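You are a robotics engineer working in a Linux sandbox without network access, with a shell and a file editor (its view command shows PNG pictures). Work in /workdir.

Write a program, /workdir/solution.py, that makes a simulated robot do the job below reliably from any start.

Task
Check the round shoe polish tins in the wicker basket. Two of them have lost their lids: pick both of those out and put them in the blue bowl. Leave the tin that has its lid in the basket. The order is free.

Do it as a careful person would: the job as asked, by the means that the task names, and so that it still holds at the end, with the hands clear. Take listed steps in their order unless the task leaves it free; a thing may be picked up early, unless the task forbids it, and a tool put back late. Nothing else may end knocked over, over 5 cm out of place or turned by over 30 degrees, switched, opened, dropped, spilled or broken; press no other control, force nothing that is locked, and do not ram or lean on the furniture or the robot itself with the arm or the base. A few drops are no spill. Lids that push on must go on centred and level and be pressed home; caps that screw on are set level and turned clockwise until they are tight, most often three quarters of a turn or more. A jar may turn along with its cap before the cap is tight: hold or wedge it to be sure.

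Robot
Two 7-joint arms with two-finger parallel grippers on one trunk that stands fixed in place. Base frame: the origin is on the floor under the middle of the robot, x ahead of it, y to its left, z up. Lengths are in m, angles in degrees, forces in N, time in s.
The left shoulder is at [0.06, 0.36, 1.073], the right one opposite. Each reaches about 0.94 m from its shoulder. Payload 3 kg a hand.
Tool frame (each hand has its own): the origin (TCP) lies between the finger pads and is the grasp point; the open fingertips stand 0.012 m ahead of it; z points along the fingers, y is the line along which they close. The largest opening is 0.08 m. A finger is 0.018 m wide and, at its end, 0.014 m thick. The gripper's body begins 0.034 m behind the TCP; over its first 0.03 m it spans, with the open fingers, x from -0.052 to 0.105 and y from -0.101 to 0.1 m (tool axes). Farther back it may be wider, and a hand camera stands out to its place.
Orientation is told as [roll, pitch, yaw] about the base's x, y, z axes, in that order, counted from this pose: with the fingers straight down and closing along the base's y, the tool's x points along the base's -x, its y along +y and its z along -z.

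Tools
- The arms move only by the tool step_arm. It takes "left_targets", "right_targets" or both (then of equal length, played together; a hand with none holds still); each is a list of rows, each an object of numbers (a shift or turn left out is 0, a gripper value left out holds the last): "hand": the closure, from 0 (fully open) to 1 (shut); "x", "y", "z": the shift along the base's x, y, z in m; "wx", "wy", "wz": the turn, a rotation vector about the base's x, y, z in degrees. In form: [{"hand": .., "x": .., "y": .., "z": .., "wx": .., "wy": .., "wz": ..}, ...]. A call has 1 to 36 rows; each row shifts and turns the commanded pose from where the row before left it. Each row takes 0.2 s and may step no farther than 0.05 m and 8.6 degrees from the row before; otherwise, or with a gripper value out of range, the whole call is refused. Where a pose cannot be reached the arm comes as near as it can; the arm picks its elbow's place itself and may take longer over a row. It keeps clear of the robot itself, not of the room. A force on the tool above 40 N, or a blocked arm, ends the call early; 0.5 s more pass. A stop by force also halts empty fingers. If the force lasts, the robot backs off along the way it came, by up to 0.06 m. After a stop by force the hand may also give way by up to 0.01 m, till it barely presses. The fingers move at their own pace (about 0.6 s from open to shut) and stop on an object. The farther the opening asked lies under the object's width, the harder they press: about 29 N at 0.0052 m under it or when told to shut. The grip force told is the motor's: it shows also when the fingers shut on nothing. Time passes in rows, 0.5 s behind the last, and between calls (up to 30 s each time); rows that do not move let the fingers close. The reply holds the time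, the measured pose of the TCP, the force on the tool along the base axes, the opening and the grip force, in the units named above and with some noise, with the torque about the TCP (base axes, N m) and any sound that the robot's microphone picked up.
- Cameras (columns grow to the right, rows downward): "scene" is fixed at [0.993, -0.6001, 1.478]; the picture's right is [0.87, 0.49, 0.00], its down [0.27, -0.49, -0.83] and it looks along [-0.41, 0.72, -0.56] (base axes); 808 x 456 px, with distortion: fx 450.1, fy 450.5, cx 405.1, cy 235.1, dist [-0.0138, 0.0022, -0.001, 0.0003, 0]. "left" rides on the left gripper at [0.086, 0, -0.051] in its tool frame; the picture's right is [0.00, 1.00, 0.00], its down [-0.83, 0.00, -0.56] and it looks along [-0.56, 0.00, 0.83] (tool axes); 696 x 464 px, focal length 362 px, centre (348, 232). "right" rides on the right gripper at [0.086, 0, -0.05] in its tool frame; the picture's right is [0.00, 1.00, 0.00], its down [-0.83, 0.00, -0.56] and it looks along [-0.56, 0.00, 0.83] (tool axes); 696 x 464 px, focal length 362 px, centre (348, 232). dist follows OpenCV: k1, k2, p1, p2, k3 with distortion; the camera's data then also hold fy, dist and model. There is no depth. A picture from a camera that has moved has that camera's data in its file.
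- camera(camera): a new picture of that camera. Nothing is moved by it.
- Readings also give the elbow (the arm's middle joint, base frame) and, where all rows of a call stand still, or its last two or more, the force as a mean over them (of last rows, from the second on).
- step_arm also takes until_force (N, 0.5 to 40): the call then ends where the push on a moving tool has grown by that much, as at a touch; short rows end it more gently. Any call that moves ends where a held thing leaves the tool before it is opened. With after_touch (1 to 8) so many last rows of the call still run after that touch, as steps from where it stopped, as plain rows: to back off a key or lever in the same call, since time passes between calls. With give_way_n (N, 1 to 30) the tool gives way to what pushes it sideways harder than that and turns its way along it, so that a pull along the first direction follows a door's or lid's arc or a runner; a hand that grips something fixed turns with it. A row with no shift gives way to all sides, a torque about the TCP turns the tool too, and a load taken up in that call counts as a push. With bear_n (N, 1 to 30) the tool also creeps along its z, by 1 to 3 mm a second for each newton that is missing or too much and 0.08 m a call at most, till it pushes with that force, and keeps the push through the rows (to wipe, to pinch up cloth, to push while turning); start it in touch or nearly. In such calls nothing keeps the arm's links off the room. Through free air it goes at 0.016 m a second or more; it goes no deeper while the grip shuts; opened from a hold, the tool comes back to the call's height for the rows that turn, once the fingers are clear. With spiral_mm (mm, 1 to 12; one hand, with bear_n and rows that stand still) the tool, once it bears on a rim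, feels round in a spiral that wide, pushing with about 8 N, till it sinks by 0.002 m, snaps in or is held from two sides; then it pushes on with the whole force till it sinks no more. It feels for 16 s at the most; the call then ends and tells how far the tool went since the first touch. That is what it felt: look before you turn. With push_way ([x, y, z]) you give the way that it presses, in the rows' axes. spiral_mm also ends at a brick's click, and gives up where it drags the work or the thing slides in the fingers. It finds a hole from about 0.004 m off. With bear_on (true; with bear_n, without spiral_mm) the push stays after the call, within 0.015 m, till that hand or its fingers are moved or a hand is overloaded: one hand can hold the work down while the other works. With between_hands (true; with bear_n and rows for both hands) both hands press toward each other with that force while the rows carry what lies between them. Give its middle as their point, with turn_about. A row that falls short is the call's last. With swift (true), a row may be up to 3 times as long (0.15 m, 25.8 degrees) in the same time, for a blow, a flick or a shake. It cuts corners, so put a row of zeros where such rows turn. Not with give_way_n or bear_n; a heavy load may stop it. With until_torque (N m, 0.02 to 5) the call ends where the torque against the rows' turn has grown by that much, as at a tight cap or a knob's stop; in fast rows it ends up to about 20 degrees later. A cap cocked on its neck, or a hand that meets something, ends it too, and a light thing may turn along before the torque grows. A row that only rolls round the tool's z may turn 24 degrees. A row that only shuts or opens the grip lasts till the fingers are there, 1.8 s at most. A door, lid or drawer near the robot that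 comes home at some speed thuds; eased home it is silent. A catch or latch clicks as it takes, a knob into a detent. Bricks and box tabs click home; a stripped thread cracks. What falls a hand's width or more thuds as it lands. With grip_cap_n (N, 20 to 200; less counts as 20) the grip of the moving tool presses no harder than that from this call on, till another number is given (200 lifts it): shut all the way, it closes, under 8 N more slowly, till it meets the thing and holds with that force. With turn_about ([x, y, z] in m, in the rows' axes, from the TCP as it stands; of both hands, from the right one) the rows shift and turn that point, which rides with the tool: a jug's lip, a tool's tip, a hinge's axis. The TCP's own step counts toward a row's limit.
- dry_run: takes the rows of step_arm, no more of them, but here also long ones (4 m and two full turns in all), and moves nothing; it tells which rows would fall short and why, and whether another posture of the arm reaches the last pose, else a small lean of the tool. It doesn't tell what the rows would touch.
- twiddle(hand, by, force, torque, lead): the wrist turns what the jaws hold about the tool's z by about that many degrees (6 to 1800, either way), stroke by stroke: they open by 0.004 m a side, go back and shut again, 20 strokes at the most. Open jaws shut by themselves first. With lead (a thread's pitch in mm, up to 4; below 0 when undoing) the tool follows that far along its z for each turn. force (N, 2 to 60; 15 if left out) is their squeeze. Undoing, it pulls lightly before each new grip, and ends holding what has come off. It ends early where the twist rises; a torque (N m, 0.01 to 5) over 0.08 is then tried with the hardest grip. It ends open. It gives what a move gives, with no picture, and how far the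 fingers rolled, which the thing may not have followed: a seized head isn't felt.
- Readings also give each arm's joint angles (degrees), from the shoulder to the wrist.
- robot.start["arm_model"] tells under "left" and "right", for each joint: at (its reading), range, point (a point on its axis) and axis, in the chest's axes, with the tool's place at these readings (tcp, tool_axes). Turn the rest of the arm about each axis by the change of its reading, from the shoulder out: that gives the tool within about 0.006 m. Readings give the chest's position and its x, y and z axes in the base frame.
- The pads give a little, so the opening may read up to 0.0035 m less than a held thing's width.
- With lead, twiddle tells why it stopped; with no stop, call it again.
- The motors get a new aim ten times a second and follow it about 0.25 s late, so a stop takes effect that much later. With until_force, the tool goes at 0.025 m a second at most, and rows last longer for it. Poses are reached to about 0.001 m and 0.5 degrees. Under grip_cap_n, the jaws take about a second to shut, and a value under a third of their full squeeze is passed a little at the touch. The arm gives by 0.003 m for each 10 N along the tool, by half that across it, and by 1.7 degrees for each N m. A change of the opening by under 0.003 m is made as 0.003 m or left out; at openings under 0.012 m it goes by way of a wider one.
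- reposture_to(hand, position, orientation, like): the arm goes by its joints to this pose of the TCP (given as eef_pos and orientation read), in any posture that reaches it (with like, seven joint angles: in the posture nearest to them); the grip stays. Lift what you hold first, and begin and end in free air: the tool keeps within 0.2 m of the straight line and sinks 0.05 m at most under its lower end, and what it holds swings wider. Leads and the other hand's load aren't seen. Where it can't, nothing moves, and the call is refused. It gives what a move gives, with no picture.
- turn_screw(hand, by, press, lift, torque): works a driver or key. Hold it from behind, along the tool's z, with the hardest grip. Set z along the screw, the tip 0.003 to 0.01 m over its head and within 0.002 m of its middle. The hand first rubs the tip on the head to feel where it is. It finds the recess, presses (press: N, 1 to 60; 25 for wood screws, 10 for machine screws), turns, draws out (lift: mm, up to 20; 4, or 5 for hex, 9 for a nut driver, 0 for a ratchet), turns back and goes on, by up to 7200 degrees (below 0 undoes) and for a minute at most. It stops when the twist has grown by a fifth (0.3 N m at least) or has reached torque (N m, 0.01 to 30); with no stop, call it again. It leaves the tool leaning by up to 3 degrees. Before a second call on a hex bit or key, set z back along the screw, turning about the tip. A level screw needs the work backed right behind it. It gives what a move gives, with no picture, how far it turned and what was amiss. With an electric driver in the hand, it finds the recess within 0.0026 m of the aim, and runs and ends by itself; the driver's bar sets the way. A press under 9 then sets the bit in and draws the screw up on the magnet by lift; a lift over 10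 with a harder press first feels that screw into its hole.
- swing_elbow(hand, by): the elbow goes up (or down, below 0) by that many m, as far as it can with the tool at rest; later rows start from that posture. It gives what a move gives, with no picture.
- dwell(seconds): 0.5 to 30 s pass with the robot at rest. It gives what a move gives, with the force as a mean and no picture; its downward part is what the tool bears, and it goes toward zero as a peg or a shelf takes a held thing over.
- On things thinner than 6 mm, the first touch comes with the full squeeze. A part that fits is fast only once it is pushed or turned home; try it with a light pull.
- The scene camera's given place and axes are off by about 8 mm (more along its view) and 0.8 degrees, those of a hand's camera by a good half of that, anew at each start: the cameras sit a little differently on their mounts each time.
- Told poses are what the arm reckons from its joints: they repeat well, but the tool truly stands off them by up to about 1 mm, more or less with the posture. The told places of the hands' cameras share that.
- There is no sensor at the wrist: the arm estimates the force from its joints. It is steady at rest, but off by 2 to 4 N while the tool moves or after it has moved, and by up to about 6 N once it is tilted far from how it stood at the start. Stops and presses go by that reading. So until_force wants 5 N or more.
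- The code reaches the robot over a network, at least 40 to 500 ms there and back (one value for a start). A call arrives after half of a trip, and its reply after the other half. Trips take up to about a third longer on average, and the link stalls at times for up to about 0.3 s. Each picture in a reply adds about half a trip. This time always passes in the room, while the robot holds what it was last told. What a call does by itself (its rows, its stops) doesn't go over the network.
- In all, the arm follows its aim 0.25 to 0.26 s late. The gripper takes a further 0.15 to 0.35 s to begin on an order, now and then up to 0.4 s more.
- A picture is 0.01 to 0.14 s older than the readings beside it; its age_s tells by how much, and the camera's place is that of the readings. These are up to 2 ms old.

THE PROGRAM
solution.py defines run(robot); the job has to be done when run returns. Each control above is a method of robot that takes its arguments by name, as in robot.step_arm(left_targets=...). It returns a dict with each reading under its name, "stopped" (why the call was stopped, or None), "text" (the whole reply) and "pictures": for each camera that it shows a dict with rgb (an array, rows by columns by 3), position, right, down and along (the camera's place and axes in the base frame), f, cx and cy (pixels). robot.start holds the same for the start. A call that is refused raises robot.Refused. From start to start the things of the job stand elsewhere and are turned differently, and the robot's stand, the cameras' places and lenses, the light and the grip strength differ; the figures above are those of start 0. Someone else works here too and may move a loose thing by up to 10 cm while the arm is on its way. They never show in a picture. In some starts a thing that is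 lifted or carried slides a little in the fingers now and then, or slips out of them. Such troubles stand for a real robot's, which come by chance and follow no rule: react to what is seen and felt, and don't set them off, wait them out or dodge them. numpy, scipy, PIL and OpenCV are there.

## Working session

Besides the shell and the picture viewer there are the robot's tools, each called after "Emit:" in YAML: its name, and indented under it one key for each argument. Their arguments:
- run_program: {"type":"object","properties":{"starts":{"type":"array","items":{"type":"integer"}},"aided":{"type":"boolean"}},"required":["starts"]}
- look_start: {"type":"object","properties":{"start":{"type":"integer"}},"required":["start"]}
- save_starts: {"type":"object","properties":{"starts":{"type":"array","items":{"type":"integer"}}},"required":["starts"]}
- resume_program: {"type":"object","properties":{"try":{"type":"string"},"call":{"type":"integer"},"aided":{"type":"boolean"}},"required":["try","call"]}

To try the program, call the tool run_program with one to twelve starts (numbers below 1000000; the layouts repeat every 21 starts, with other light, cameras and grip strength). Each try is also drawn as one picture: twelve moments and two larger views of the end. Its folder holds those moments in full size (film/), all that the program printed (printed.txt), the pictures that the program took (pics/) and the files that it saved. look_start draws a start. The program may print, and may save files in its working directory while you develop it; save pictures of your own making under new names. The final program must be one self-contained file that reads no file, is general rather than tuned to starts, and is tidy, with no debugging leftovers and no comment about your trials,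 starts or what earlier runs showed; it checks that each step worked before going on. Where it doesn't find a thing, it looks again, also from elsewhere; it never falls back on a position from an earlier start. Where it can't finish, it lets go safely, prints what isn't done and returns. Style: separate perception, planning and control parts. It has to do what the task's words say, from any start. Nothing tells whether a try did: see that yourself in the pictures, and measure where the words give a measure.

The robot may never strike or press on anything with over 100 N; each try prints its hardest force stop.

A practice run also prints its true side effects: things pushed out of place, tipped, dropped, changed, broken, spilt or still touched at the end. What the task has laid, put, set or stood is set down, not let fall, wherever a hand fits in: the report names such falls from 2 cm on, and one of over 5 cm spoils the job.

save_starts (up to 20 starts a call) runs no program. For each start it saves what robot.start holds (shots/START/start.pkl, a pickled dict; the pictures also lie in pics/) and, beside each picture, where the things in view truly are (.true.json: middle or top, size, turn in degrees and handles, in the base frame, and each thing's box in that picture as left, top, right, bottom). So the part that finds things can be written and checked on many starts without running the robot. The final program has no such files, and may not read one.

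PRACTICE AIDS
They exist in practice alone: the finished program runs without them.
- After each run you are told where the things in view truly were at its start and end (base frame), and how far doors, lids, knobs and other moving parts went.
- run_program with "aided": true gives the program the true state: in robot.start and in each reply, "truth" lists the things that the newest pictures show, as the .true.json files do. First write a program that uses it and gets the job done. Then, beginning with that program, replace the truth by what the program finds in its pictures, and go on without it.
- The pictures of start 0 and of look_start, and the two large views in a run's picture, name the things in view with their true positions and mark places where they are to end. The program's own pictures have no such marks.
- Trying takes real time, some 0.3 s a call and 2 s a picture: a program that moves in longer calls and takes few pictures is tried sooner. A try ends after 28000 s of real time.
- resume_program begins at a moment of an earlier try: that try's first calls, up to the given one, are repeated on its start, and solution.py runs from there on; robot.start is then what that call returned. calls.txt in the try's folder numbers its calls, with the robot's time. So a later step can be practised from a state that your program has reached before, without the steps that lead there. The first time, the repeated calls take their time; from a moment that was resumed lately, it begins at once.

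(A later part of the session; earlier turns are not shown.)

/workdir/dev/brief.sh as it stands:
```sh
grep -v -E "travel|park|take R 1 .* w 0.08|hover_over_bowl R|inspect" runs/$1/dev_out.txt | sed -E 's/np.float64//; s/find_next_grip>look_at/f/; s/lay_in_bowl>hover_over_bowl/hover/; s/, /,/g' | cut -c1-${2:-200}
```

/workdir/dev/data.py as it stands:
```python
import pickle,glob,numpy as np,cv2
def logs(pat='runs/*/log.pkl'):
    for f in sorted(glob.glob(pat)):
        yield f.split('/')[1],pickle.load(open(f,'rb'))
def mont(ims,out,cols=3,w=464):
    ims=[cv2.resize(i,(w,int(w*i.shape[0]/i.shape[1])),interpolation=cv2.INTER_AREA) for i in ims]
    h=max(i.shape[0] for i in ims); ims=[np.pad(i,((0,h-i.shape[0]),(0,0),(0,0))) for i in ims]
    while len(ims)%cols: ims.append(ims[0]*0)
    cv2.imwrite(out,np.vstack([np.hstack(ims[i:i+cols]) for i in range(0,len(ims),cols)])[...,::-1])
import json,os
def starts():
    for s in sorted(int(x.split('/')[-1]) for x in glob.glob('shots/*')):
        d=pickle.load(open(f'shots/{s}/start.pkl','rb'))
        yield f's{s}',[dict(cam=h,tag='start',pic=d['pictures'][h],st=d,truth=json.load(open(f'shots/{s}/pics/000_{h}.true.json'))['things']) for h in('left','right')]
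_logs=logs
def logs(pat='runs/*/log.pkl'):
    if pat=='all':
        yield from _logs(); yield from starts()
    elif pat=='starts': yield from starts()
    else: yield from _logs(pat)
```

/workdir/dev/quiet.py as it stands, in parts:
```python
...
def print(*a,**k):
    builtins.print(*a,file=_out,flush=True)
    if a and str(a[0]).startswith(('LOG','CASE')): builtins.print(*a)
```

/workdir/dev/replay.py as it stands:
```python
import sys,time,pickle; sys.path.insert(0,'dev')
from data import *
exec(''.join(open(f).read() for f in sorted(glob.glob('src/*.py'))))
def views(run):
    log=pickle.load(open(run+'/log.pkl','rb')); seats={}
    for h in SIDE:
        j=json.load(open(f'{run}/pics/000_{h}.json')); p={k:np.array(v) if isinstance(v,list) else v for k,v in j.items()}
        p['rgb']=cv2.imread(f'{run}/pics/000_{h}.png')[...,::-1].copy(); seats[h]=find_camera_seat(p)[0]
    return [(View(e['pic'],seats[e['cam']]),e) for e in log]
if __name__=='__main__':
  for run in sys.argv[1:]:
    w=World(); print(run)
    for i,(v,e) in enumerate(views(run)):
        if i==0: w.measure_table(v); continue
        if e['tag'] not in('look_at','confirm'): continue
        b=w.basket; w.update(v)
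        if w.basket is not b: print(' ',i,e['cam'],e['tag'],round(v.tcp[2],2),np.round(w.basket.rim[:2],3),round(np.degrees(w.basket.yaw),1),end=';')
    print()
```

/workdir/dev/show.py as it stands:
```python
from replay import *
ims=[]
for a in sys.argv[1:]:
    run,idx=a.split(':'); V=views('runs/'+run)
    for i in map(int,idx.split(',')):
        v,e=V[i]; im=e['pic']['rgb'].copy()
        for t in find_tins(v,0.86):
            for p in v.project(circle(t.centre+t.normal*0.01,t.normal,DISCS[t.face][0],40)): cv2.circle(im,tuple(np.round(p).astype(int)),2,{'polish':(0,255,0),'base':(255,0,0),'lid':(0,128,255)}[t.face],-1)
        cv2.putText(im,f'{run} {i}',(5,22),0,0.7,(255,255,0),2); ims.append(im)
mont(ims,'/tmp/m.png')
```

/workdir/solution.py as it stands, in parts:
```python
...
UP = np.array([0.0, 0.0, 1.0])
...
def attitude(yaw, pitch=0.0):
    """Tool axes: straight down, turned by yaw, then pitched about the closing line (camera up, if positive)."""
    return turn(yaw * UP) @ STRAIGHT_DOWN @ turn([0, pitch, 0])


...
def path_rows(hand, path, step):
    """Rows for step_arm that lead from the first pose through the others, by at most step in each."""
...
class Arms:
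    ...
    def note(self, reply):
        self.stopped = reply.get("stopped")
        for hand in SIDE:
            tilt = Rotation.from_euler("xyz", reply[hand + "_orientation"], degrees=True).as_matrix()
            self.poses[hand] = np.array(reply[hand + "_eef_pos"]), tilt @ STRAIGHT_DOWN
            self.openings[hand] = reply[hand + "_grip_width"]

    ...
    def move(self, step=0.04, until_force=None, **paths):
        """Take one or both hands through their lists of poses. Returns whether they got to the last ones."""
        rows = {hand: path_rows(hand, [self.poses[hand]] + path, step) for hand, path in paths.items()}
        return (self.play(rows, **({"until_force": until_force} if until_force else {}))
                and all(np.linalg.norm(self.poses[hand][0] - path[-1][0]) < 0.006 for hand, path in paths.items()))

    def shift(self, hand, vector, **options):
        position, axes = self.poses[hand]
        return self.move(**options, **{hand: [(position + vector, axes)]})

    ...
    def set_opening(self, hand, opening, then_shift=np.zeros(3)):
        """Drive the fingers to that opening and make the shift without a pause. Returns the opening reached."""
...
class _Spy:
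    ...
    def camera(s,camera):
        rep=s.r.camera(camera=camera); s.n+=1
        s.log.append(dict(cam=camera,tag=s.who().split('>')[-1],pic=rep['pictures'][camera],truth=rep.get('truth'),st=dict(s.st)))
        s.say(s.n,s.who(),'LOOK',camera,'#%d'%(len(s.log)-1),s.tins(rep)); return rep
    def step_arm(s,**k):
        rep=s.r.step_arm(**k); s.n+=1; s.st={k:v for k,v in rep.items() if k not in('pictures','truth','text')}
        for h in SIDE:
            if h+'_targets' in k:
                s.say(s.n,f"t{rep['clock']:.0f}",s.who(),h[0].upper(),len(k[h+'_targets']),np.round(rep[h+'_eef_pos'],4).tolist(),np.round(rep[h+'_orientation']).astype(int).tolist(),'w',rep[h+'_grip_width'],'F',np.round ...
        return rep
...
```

```bash
cd /workdir; bash dev/brief.sh 020_start30 190 | sed -E 's/\[0.685,0.358,0.915\]\/0//; s/bowl \[[^]]*\]//' | sed -n 4,125p | grep -v -E "LOOK right #[0-9]+ *$" | cut -c1-170
```

```text
   PLAN [('polish',[0.717,-0.107,0.874],0,False),('polish',[0.75,-0.184,0.875],0,False)]  [] -> ('right','offer',-45,0,0,(1.6),None)
10 take>confirm LOOK right #3 [0.715,-0.105,0.875]/0  [0.748,-0.18,0.875]/0
11 t24 take R 10 [0.7165,-0.1074,0.9069] [0,0,-45] w 0.08 F [0,0,1] 
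12 take>confirm LOOK right #4 [0.766,-0.092,0.875]/0  [0.748,-0.18,0.875]/0
14 f LOOK right #5 [0.766,-0.092,0.875]/0  [0.748,-0.18,0.875]/0
   PLAN [('polish',[0.75,-0.183,0.875],0,False),('polish',[0.77,-0.095,0.874],0,False)]  [] -> ('right','offer',20,0,0,(0.8),None)
16 take>confirm LOOK right #6 [0.766,-0.092,0.875]/0  [0.748,-0.18,0.875]/0
17 t37 take R 10 [0.7491,-0.1804,0.9078] [0,0,20] w 0.08 F [-1,2,0] 
18 take>confirm LOOK right #7 [0.766,-0.092,0.875]/0  [0.748,-0.18,0.875]/0
19 t39 take R 7 [0.7482,-0.1811,0.8798] [0,0,20] w 0.08 F [-1,0,0] 
20 t41 take R 1 [0.7483,-0.1811,0.8797] [0,0,20] w 0.0707 F [-1,0,0] 
21 t46 offer R 19 [0.7318,-0.165,1.0286] [0,-45,90] w 0.0707 F [0,0,-1] 
22 t47 hand_over L 1 [0.4798,0.3994,1.2033] [0,0,0] w 0.038 F [0,0,0] 
23 t51 hand_over>come_for_tin L 15 [0.7316,-0.1169,1.0726] [-45,0,0] w 0.038 F [2,-2,2] 
24 hand_over LOOK right #8 [0.766,-0.092,0.875]/0  [0.732,-0.161,1.026]/45
25 t54 hand_over>come_for_tin L 8 [0.7329,-0.1437,1.0461] [-45,0,0] w 0.038 F [1,-1,0] 
26 t55 hand_over L 1 [0.7332,-0.1429,1.0454] [-45,0,0] w 0.0195 F [2,1,0] 
27 t56 hand_over>release R 1 [0.7323,-0.1651,1.0288] [0,-45,90] w 0.08 F [-2,0,-2] 
28 t57 hand_over R 2 [0.732,-0.2214,1.0864] [0,-45,90] w 0.08 F [0,1,-1] 
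29 t61 hover L 17 [0.6836,0.3263,1.0541] [0,0,0] w 0.0195 F [0,0,-2] 
30 hover LOOK left #9 [0.766,-0.092,0.875]/0  [0.683,0.326,1.028]/91
31 t63 lay_in_bowl L 6 [0.6845,0.3252,0.954] [0,0,0] w 0.0195 F [0,2,0] 
32 t64 lay_in_bowl L 4 [0.6831,0.3253,0.9372] [0,0,0] w 0.0195 F [0,0,-1] 
33 t67 lay_in_bowl L 6 [0.6828,0.3699,0.941] [0,0,0] w 0.0305 F [-2,0,1] 
34 t68 lay_in_bowl L 2 [0.683,0.3704,1.0046] [0,0,0] w 0.0305 F [0,0,0] 
35 t69 lay_in_bowl L 1 [0.6831,0.3702,1.005] [0,0,0] w 0.08 F [0,0,1] 
40 f LOOK right #11 [0.766,-0.092,0.875]/0  [0.676,0.355,0.874]/0
   PLAN [('polish',[0.769,-0.093,0.874],0,False)]  [([-0.009,-0.003,-0.098],0)] -> ('right','offer',40,-12,0.006,(15.5),None)
42 take>confirm LOOK right #12 [0.766,-0.092,0.875]/0  [0.676,0.355,0.874]/0
43 t85 take R 10 [0.7637,-0.0977,0.9154] [0,-12,40] w 0.08 F [-1,0,1] stopped in row 10 (right hand): the force on the tool changed by as mu
45 f LOOK right #13 [0.766,-0.092,0.875]/0  [0.676,0.355,0.874]/0
   PLAN [('polish',[0.769,-0.094,0.874],0,False)]  [([-0.009,-0.003,-0.098],0)] -> ('right','offer',40,-12,0.006,(22.6),None)
47 take>confirm LOOK right #14 [0.766,-0.092,0.875]/0  [0.676,0.355,0.874]/0
48 t96 take R 10 [0.7625,-0.0956,0.9148] [0,-12,40] w 0.08 F [-2,1,1] stopped in row 10 (right hand): the force on the tool changed by as mu
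50 f LOOK right #15 [0.766,-0.092,0.875]/0  [0.676,0.355,0.874]/0
   PLAN [('polish',[0.77,-0.094,0.873],0,False)]  [([-0.009,-0.003,-0.098],0)] -> ('right','offer',40,-12,0.006,(28.6),None)
52 take>confirm LOOK right #16 [0.766,-0.092,0.875]/0  [0.676,0.355,0.874]/0
53 t108 take R 10 [0.7635,-0.0969,0.9154] [0,-12,40] w 0.08 F [-2,1,0] stopped in row 10 (right hand): the force on the tool changed by as mu
55 f LOOK right #17 [0.767,-0.092,0.875]/0  [0.676,0.355,0.874]/0
   PLAN [('polish',[0.769,-0.094,0.874],0,False)]  [([-0.009,-0.003,-0.098],0)] -> ('right','offer',40,-12,0.006,(34.6),None)
57 take>confirm LOOK right #18 [0.767,-0.092,0.875]/0  [0.676,0.355,0.874]/0
58 t120 take R 10 [0.7645,-0.0968,0.9156] [0,-12,40] w 0.08 F [1,3,0] stopped in row 10 (right hand): the force on the tool changed by as mu
60 f LOOK right #19 [0.767,-0.092,0.875]/0  [0.676,0.355,0.874]/0
   PLAN [('polish',[0.77,-0.094,0.873],0,False)]  [([-0.009,-0.003,-0.098],0)] -> ('right','drag',40,0,0.021,(39.9),array([-4.30237233e-02,-2.54746783e-02, 1.91341
62 take>confirm LOOK right #20 [0.767,-0.092,0.875]/0  [0.676,0.355,0.874]/0
63 t131 take R 10 [0.7527,-0.1057,0.908] [0,0,40] w 0.08 F [0,0,0] 
64 take>confirm LOOK right #21 [0.767,-0.092,0.875]/0  [0.676,0.355,0.874]/0
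65 t133 take R 7 [0.751,-0.1071,0.879] [0,0,40] w 0.08 F [1,0,-1] 
66 t135 take R 1 [0.7511,-0.1069,0.8794] [0,0,40] w 0.0 F [0,1,-1] 
67 t136 recover>free_hands R 1 [0.7511,-0.1068,0.8794] [0,0,40] w 0.08 F [0,1,-1] 
69 f LOOK right #22 [0.785,-0.077,0.875]/0  [0.676,0.355,0.874]/0
   PLAN [('polish',[0.789,-0.079,0.873],0,False)]  [([-0.009,-0.003,-0.098],0)] -> ('right','drag',40,-5,0.021,(29.0),array([-4.20000001e-02,-5.59999999e-02, 4.286
71 take>confirm LOOK right #23 [0.785,-0.077,0.875]/0  [0.676,0.355,0.874]/0
72 t148 take R 10 [0.7692,-0.0926,0.9086] [0,-5,40] w 0.08 F [0,1,0] 
73 take>confirm LOOK right #24 [0.785,-0.077,0.875]/0  [0.676,0.355,0.874]/0
74 t150 take R 7 [0.77,-0.0913,0.8853] [0,-5,40] w 0.08 F [-1,0,1] stopped in row 7 (right hand): the force on the tool changed by as muc
76 f LOOK right #25 [0.786,-0.077,0.875]/0  [0.676,0.355,0.874]/0
   PLAN [('polish',[0.789,-0.079,0.873],0,False)]  [([-0.009,-0.003,-0.098],0)] -> ('right','drag',40,-5,0.021,(34.3),array([-4.20000001e-02,-5.59999999e-02, 4.286
78 take>confirm LOOK right #26 [0.786,-0.077,0.875]/0  [0.676,0.355,0.874]/0
79 t161 take R 10 [0.7697,-0.0922,0.9075] [0,-5,40] w 0.08 F [0,1,-2] 
80 take>confirm LOOK right #27 [0.786,-0.077,0.875]/0  [0.676,0.355,0.874]/0
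81 t164 take R 7 [0.7713,-0.0919,0.8825] [0,-5,40] w 0.08 F [-1,1,0] stopped in row 7 (right hand): the force on the tool changed by as muc
83 f LOOK right #28 [0.787,-0.076,0.875]/0  [0.676,0.355,0.874]/0
   PLAN [('polish',[0.791,-0.078,0.874],0,False)]  [([-0.009,-0.003,-0.098],0)] -> ('right','drag',40,-5,0.021,(40.6),array([-4.20000001e-02,-5.59999999e-02, 4.286
85 take>confirm LOOK right #29 [0.787,-0.076,0.875]/0  [0.676,0.355,0.874]/0
86 t175 take R 10 [0.7707,-0.0926,0.9078] [0,-5,40] w 0.08 F [0,1,0] 
87 take>confirm LOOK right #30 [0.787,-0.076,0.875]/0  [0.676,0.355,0.874]/0
88 t177 take R 7 [0.7718,-0.0906,0.8855] [0,-5,40] w 0.08 F [3,0,0] stopped in row 7 (right hand): the force on the tool changed by as muc
90 f LOOK right #31 [0.787,-0.076,0.875]/0  [0.676,0.355,0.874]/0
   PLAN [('polish',[0.79,-0.078,0.873],0,False)]  [([-0.009,-0.003,-0.098],0)] -> ('right','drag',40,-5,0.021,(46.8),array([-4.20000001e-02,-5.59999999e-02, 4.2862
92 take>confirm LOOK right #32 [0.787,-0.076,0.875]/0  [0.676,0.355,0.874]/0
93 t188 take R 10 [0.771,-0.0926,0.9083] [0,-5,40] w 0.08 F [1,0,-1] 
94 take>confirm LOOK right #33 [0.787,-0.076,0.875]/0  [0.676,0.355,0.874]/0
95 t191 take R 7 [0.7724,-0.0906,0.8837] [0,-5,40] w 0.08 F [0,0,0] stopped in row 7 (right hand): the force on the tool changed by as muc
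97 f LOOK right #34 [0.788,-0.076,0.875]/0  [0.676,0.355,0.874]/0
   PLAN [('polish',[0.791,-0.078,0.874],0,False)]  [([-0.009,-0.003,-0.098],0)] -> ('right','drag',40,-5,0.021,(52.4),array([-4.20000001e-02,-5.59999999e-02, 4.286
99 take>confirm LOOK right #35 [0.788,-0.076,0.875]/0  [0.676,0.355,0.874]/0
100 t202 take R 10 [0.7704,-0.091,0.9083] [0,-5,40] w 0.08 F [0,1,0] 
101 take>confirm LOOK right #36 [0.788,-0.076,0.875]/0  [0.676,0.355,0.874]/0
102 t204 take R 7 [0.7727,-0.0894,0.8864] [0,-5,40] w 0.08 F [1,0,0] stopped in row 7 (right hand): the force on the tool changed by as muc
104 f LOOK right #37 [0.788,-0.075,0.875]/0  [0.676,0.355,0.874]/0
   PLAN [('polish',[0.791,-0.077,0.873],0,False)]  [([-0.009,-0.003,-0.098],0)] -> ('right','drag',40,-5,0.021,(58.7),array([-4.20000001e-02,-5.59999999e-02, 4.286
106 take>confirm LOOK right #38 [0.788,-0.075,0.875]/0  [0.676,0.355,0.874]/0
107 t215 take R 10 [0.7718,-0.0918,0.908] [0,-5,40] w 0.08 F [0,2,0] 
108 take>confirm LOOK right #39 [0.788,-0.075,0.875]/0  [0.676,0.355,0.874]/0
109 t218 take R 7 [0.7726,-0.0888,0.886] [0,-5,40] w 0.08 F [1,-2,-1] stopped in row 7 (right hand): the force on the tool changed by as muc
111 f LOOK right #40 [0.788,-0.075,0.875]/0  [0.676,0.355,0.874]/0
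   PLAN [('polish',[0.791,-0.077,0.874],0,False)]  [([-0.009,-0.003,-0.098],0)] -> ('right','drag',40,-5,0.021,(64.2),array([-4.20000001e-02,-5.59999999e-02, 4.286
113 take>confirm LOOK right #41 [0.788,-0.075,0.875]/0  [0.676,0.355,0.874]/0
114 t229 take R 10 [0.771,-0.0899,0.9075] [0,-5,40] w 0.08 F [-1,0,-1] 
115 take>confirm LOOK right #42 [0.788,-0.075,0.875]/0  [0.676,0.355,0.874]/0
116 t232 take R 7 [0.7733,-0.0893,0.8827] [0,-5,40] w 0.08 F [0,2,1] stopped in row 7 (right hand): the force on the tool changed by as muc
118 f LOOK right #43 [0.789,-0.074,0.875]/0  [0.676,0.355,0.874]/0
   PLAN [('polish',[0.792,-0.075,0.873],0,False)]  [([-0.009,-0.003,-0.098],0)] -> ('right','drag',40,-5,0.021,(70.9),array([-4.20000001e-02,-5.59999999e-02, 4.286
120 take>confirm LOOK right #44 [0.789,-0.074,0.875]/0  [0.676,0.355,0.874]/0
121 t242 take R 10 [0.7722,-0.09,0.9083] [0,-5,40] w 0.08 F [-1,1,-1] 
122 take>confirm LOOK right #45 [0.789,-0.074,0.875]/0  [0.676,0.355,0.874]/0
123 t245 take R 7 [0.7734,-0.0879,0.8823] [0,-5,40] w 0.08 F [-1,0,0] stopped in row 7 (right hand): the force on the tool changed by as muc
125 f LOOK right #46 [0.789,-0.072,0.875]/0  [0.676,0.355,0.874]/0
   PLAN [('polish',[0.793,-0.074,0.874],0,False)]  [([-0.009,-0.003,-0.098],0)] -> ('right','drag',40,-5,0.021,(75.5),array([-4.20000001e-02,-5.59999999e-02, 4.286
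127 take>confirm LOOK right #47 [0.789,-0.072,0.875]/0  [0.676,0.355,0.874]/0
128 t256 take R 10 [0.7733,-0.087,0.9081] [0,-5,40] w 0.08 F [-1,1,-2] 
129 take>confirm LOOK right #48 [0.789,-0.072,0.875]/0  [0.676,0.355,0.874]/0
130 t259 take R 7 [0.7743,-0.0862,0.8827] [0,-5,40] w 0.08 F [-1,0,0] stopped in row 7 (right hand): the force on the tool changed by as muc
132 f LOOK right #49 [0.79,-0.071,0.875]/0  [0.676,0.355,0.874]/0
   PLAN [('polish',[0.794,-0.073,0.873],0,False)]  [([-0.009,-0.003,-0.098],0)] -> ('right','drag',40,-5,0.021,(71.2),array([-4.20000001e-02,-5.59999999e-02, 4.286
134 take>confirm LOOK right #50 [0.79,-0.071,0.875]/0  [0.676,0.355,0.874]/0
135 t270 take R 10 [0.7729,-0.0863,0.9076] [0,-5,40] w 0.08 F [-1,1,1] 
136 take>confirm LOOK right #51 [0.79,-0.071,0.875]/0  [0.676,0.355,0.874]/0
137 t273 take R 7 [0.7756,-0.0849,0.8851] [0,-5,40] w 0.08 F [0,0,-1] stopped in row 7 (right hand): the force on the tool changed by as muc
139 f LOOK right #52 [0.791,-0.071,0.875]/0  [0.676,0.355,0.874]/0
   PLAN [('polish',[0.794,-0.073,0.873],0,False)]  [([-0.009,-0.003,-0.098],0)] -> ('right','drag',40,-5,0.021,(77.0),array([-4.20000001e-02,-5.59999999e-02, 4.286
141 take>confirm LOOK right #53 [0.791,-0.071,0.875]/0  [0.676,0.355,0.874]/0
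142 t284 take R 10 [0.7747,-0.0867,0.9074] [0,-5,40] w 0.08 F [-2,0,0] 
143 take>confirm LOOK right #54 [0.791,-0.071,0.875]/0  [0.676,0.355,0.874]/0
144 t287 take R 7 [0.7755,-0.0848,0.8835] [0,-5,40] w 0.08 F [-1,0,1] stopped in row 7 (right hand): the force on the tool changed by as muc
146 f LOOK right #55 [0.791,-0.07,0.875]/0  [0.676,0.355,0.874]/0
   PLAN [('polish',[0.795,-0.072,0.873],0,False)]  [([-0.009,-0.003,-0.098],0)] -> ('right','drag',40,-5,0.021,(72.3),array([-4.20000001e-02,-5.59999999e-02, 4.286
148 take>confirm LOOK right #56 [0.791,-0.07,0.875]/0  [0.676,0.355,0.874]/0
149 t297 take R 10 [0.7742,-0.0856,0.907] [0,-5,40] w 0.08 F [1,0,1] 
150 take>confirm LOOK right #57 [0.791,-0.07,0.875]/0  [0.676,0.355,0.874]/0
151 t300 take R 7 [0.7763,-0.085,0.8826] [0,-6,40] w 0.0798 F [-1,-3,5] 
```

```bash
cd /workdir && python3 dev/show.py 020_start30:12,21,24 && python3 dev/replay.py runs/020_start30 | cut -c1-1500; python3 - <<'E'
import pickle
L=pickle.load(open('runs/020_start30/log.pkl','rb'))
for i,e in enumerate(L):
    b=[(t['centre'],t.get('yaw',t.get('turn'))) for t in e['truth'] if 'basket' in t['name']]
    if b and i in(1,2,11,19,22,25,40,55,58,59,60,61,62): print(i,b)
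print(L[22]['truth'][0])
E
grep -A14 "^151 " runs/020_start30/dev_out.txt | cut -c1-200
```

```text
runs/020_start30
  1 right look_at 1.09 [ 0.732 -0.164] -0.2;  2 right look_at 1.06 [ 0.732 -0.164] -0.3;  3 right confirm 1.0 [ 0.731 -0.163] -0.4;  5 right look_at 1.06 [ 0.732 -0.164] -0.1;  6 right confirm 1.0 [ 0.732 -0.162] -0.2;  11 right look_at 1.06 [ 0.732 -0.162] -0.3;  13 right look_at 1.06 [ 0.731 -0.163] -0.5;  15 right look_at 1.06 [ 0.732 -0.163] -0.3;  17 right look_at 1.06 [ 0.732 -0.163] 0.0;  19 right look_at 1.06 [ 0.732 -0.163] -0.1;  22 right look_at 1.06 [ 0.743 -0.157] -4.1;  25 right look_at 1.06 [ 0.743 -0.156] -3.9;  28 right look_at 1.06 [ 0.744 -0.156] -4.1;  31 right look_at 1.06 [ 0.744 -0.155] -4.0;  34 right look_at 1.06 [ 0.745 -0.156] -4.1;  37 right look_at 1.06 [ 0.745 -0.154] -4.1;  40 right look_at 1.06 [ 0.745 -0.155] -4.2;  43 right look_at 1.06 [ 0.746 -0.153] -4.5;  46 right look_at 1.06 [ 0.746 -0.152] -4.5;  49 right look_at 1.06 [ 0.747 -0.15 ] -4.8;  52 right look_at 1.06 [ 0.746 -0.15 ] -4.8;  55 right look_at 1.06 [ 0.747 -0.149] -5.0;  58 right look_at 1.06 [ 0.748 -0.148] -5.3;  59 right confirm 1.01 [ 0.75  -0.146] -4.5;  64 right look_at 1.06 [ 0.748 -0.149] -5.1;
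1 [([0.73, -0.16, 0.882], -90.0)]
2 [([0.73, -0.16, 0.882], -90.0)]
11 [([0.73, -0.16, 0.882], -90.0)]
19 [([0.73, -0.16, 0.882], -90.0)]
22 [([0.742, -0.154, 0.882], -94.0)]
25 [([0.742, -0.153, 0.882], -94.0)]
40 [([0.743, -0.151, 0.882], -94.0)]
55 [([0.746, -0.146, 0.882], -95.0)]
58 [([0.747, -0.145, 0.882], -95.0)]
59 [([0.747, -0.145, 0.882], -95.0)]
60 [([0.747, -0.145, 0.882], -95.0)]
61 [([0.747, -0.145, 0.882], -95.0)]
{'name': 'brown shoe polish tin', 'centre': [0.785, -0.077, 0.875], 'size': [0.072, 0.072, 0.02], 'yaw': -95.0, 'tilt': 0, 'foot_top_z': [0.865, 0.885]}
151 t300 take R 7 [0.7763, -0.085, 0.8826] [0, -6, 40] w 0.0798 F [-1, -3, 5] 
152 t302 take R 1 [0.7759, -0.0846, 0.8811] [0, -6, 40] w 0.066 F [0, 0, 3] 
153 t305 drag R 14 [0.7335, -0.1402, 0.881] [0, -6, 40] w 0.066 F [-1, 2, 3] 
154 t306 drag>release R 1 [0.7334, -0.1403, 0.8797] [0, -5, 40] w 0.08 F [1, 1, 0] 
155 t307 drag R 2 [0.7302, -0.1427, 0.9297] [0, -5, 40] w 0.08 F [0, 1, 1] 
156 t310 find_next_grip>look_at>travel R 9 [0.7079, -0.1412, 1.0573] [0, 0, 0] w 0.08 F [0, 0, -1] 
157 find_next_grip>look_at LOOK right #58 [0.75, -0.126, 0.875]/0 [0.685, 0.358, 0.915]/0 [0.676, 0.355, 0.874]/0
   PLAN [('polish', [0.752, -0.127, 0.875], 0, False)] bowl [0.6843 0.36   0.9699] [([-0.009, -0.003, -0.098], 0)] -> ('right', 'offer', 20, 0, 0, np.float64(0.7), None)
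158 t312 take>travel R 3 [0.7513, -0.1272, 1.0044] [0, 0, 20] w 0.08 F [-1, 1, 1] 
159 take>confirm LOOK right #59 [0.75, -0.126, 0.875]/0 [0.685, 0.358, 0.915]/0 [0.676, 0.355, 0.874]/0
160 t317 take R 10 [0.7519, -0.1263, 0.9087] [0, 0, 20] w 0.08 F [-1, 0, 0] 
161 take>confirm LOOK right #60 [0.75, -0.126, 0.875]/0 [0.685, 0.358, 0.915]/0 [0.676, 0.355, 0.874]/0
162 t320 take R 7 [0.7502, -0.126, 0.8796] [0, 0, 20] w 0.08 F [0, 0, -1] 
163 t321 take R 1 [0.7502, -0.1261, 0.8796] [0, 0, 20] w 0.0707 F [0, 0, -1] 
164 t326 offer R 19 [0.7503, -0.1491, 1.0289] [0, -45, 90] w 0.0707 F [1, 2, -3] 
```

View /tmp/m.png

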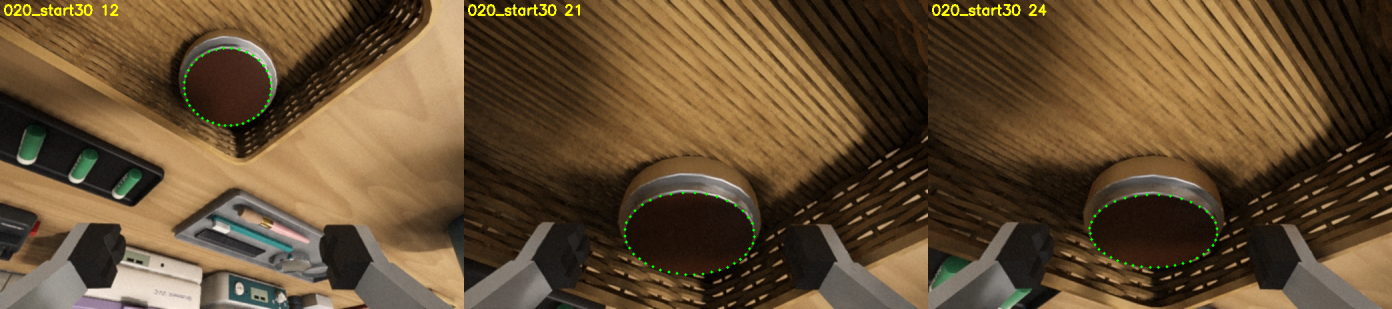

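```bash
cd /workdir && cat > /tmp/probe.py <<'E'

def run(robot):
    import numpy as np
    class A(Arms):
        def __init__(s,robot):
            s.robot=robot; s.poses,s.openings,s.stopped={}, {}, None; s.note(robot.start)
    a=A(robot)
    def show(tag):
        r=robot.camera(camera='right')
        print(tag,np.round(a.poses['right'][0],4),a.stopped and a.stopped[:40],[(t['name'][:7],t['centre']) for t in r['truth'] if t['name'].startswith(('brown','welcome'))])
    tin=np.array([0.785,-0.077,0.885]); ax=attitude(np.radians(41)); x=ax[:,0]
    a.set_opening('right',0.05)
    a.move(right=[(tin+0.004*x+0.1*UP,ax),(tin+0.004*x+0.022*UP,ax)])
    a.move(step=0.003,until_force=5,right=[(tin+0.004*x+0.006*UP,ax)]); show('touch')
    rows=path_rows('right',[a.poses['right'],(a.poses['right'][0]+0.04*x,ax)],0.004)
    r=robot.step_arm(right_targets=rows,bear_n=8); a.note(r); print(r['right_wrist_force']); show('dragged')
    a.shift('right',0.15*UP); show('up')
E
cat src/*.py /tmp/probe.py > solution.py
```

```text
(no output)
```

Emit:
resume_program:
  try: "runs/020_start30"
  call: 68
  aided: true

```text
start 30: the program ran to its end; ended at 149 s after 8 calls; force stops 0; side effects: none; picture: runs/021_start30/film.png
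truly, at the start (base frame, m): brown shoe polish tin middle [0.715, -0.105, 0.875], turned -90.0 degrees; drip bowl middle [0.685, 0.358, 0.915], turned -54.0 degrees; brown shoe polish tin middle [0.748, -0.18, 0.875], turned -90.0 degrees; black shoe polish tin lid middle [0.692, -0.238, 0.883], turned -90.0 degrees; black shoe polish tin middle [0.692, -0.238, 0.875], turned -90.0 degrees; welcome basket middle [0.73, -0.16, 0.882], turned -90.0 degrees
truly, at the end (base frame, m): brown shoe polish tin middle [0.758, -0.103, 0.875], turned -96.0 degrees; drip bowl middle [0.685, 0.358, 0.915], turned -54.0 degrees; brown shoe polish tin middle [0.676, 0.355, 0.874], turned -11.0 degrees; welcome basket middle [0.742, -0.154, 0.882], turned -94.0 degrees; black shoe polish tin lid middle [0.698, -0.23, 0.883], turned -93.0 degrees; black shoe polish tin middle [0.698, -0.23, 0.875], turned -93.0 degrees; rechargeable cell middle [0.94, -0.098, 0.871], turned -90.0 degrees; rechargeable cell middle [0.94, -0.145, 0.871], turned -90.0 degrees; battery tray middle [0.94, -0.17, 0.866], turned -90.0 degrees; rechargeable cell middle [0.94, -0.192, 0.871], turned -90.0 degrees; rechargeable cell middle [0.94, -0.239, 0.871], turned -90.0 degrees; make-up brush middle [0.897, 0.11, 0.872], turned -2.0 degrees; toothbrush middle [0.94, 0.11, 0.873], turned -90.0 degrees; comb middle [0.991, 0.105, 0.867], turned -90.0 degrees; cleaning tray middle [0.945, 0.19, 0.867], turned -90.0 degrees; battery charger switch middle [1.125, -0.154, 0.871], turned to -7.0 degrees (shut -7.0, open 7.0)
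truly, parts that move: UV steriliser start button slides from 0 (shut) to 2 (open) mm: -0 at the start, -0 to -0 on the way, -0 at the end; battery charger switch turns from -7 (shut) to 7 (open) degrees: -7 at the start, -7 to -7 on the way, -7 at the end; ultrasonic cleaner timer turns from 0 (shut) to 120 (open) degrees: 0 at the start, 0 to 0 on the way, 0 at the end; ultrasonic cleaner start button slides from 0 (shut) to 2 (open) mm: -0 at the start, -0 to -0 on the way, -0 at the end
touch [ 0.7824 -0.0797  0.8972] stopped in row 6 (right hand): the force [('brown s', [0.786, -0.077, 0.875]), ('brown s', [0.676, 0.355, 0.874]), ('welcome', [0.742, -0.154, 0.882])]
[2.9, 2.6, 6.7]
dragged [ 0.7539 -0.1057  0.8969] None [('brown s', [0.759, -0.103, 0.875]), ('brown s', [0.676, 0.355, 0.874]), ('welcome', [0.742, -0.154, 0.882])]
up [ 0.7524 -0.1056  1.0421] None [('brown s', [0.758, -0.103, 0.875]), ('brown s', [0.676, 0.355, 0.874]), ('welcome', [0.742, -0.154, 0.882])]
```

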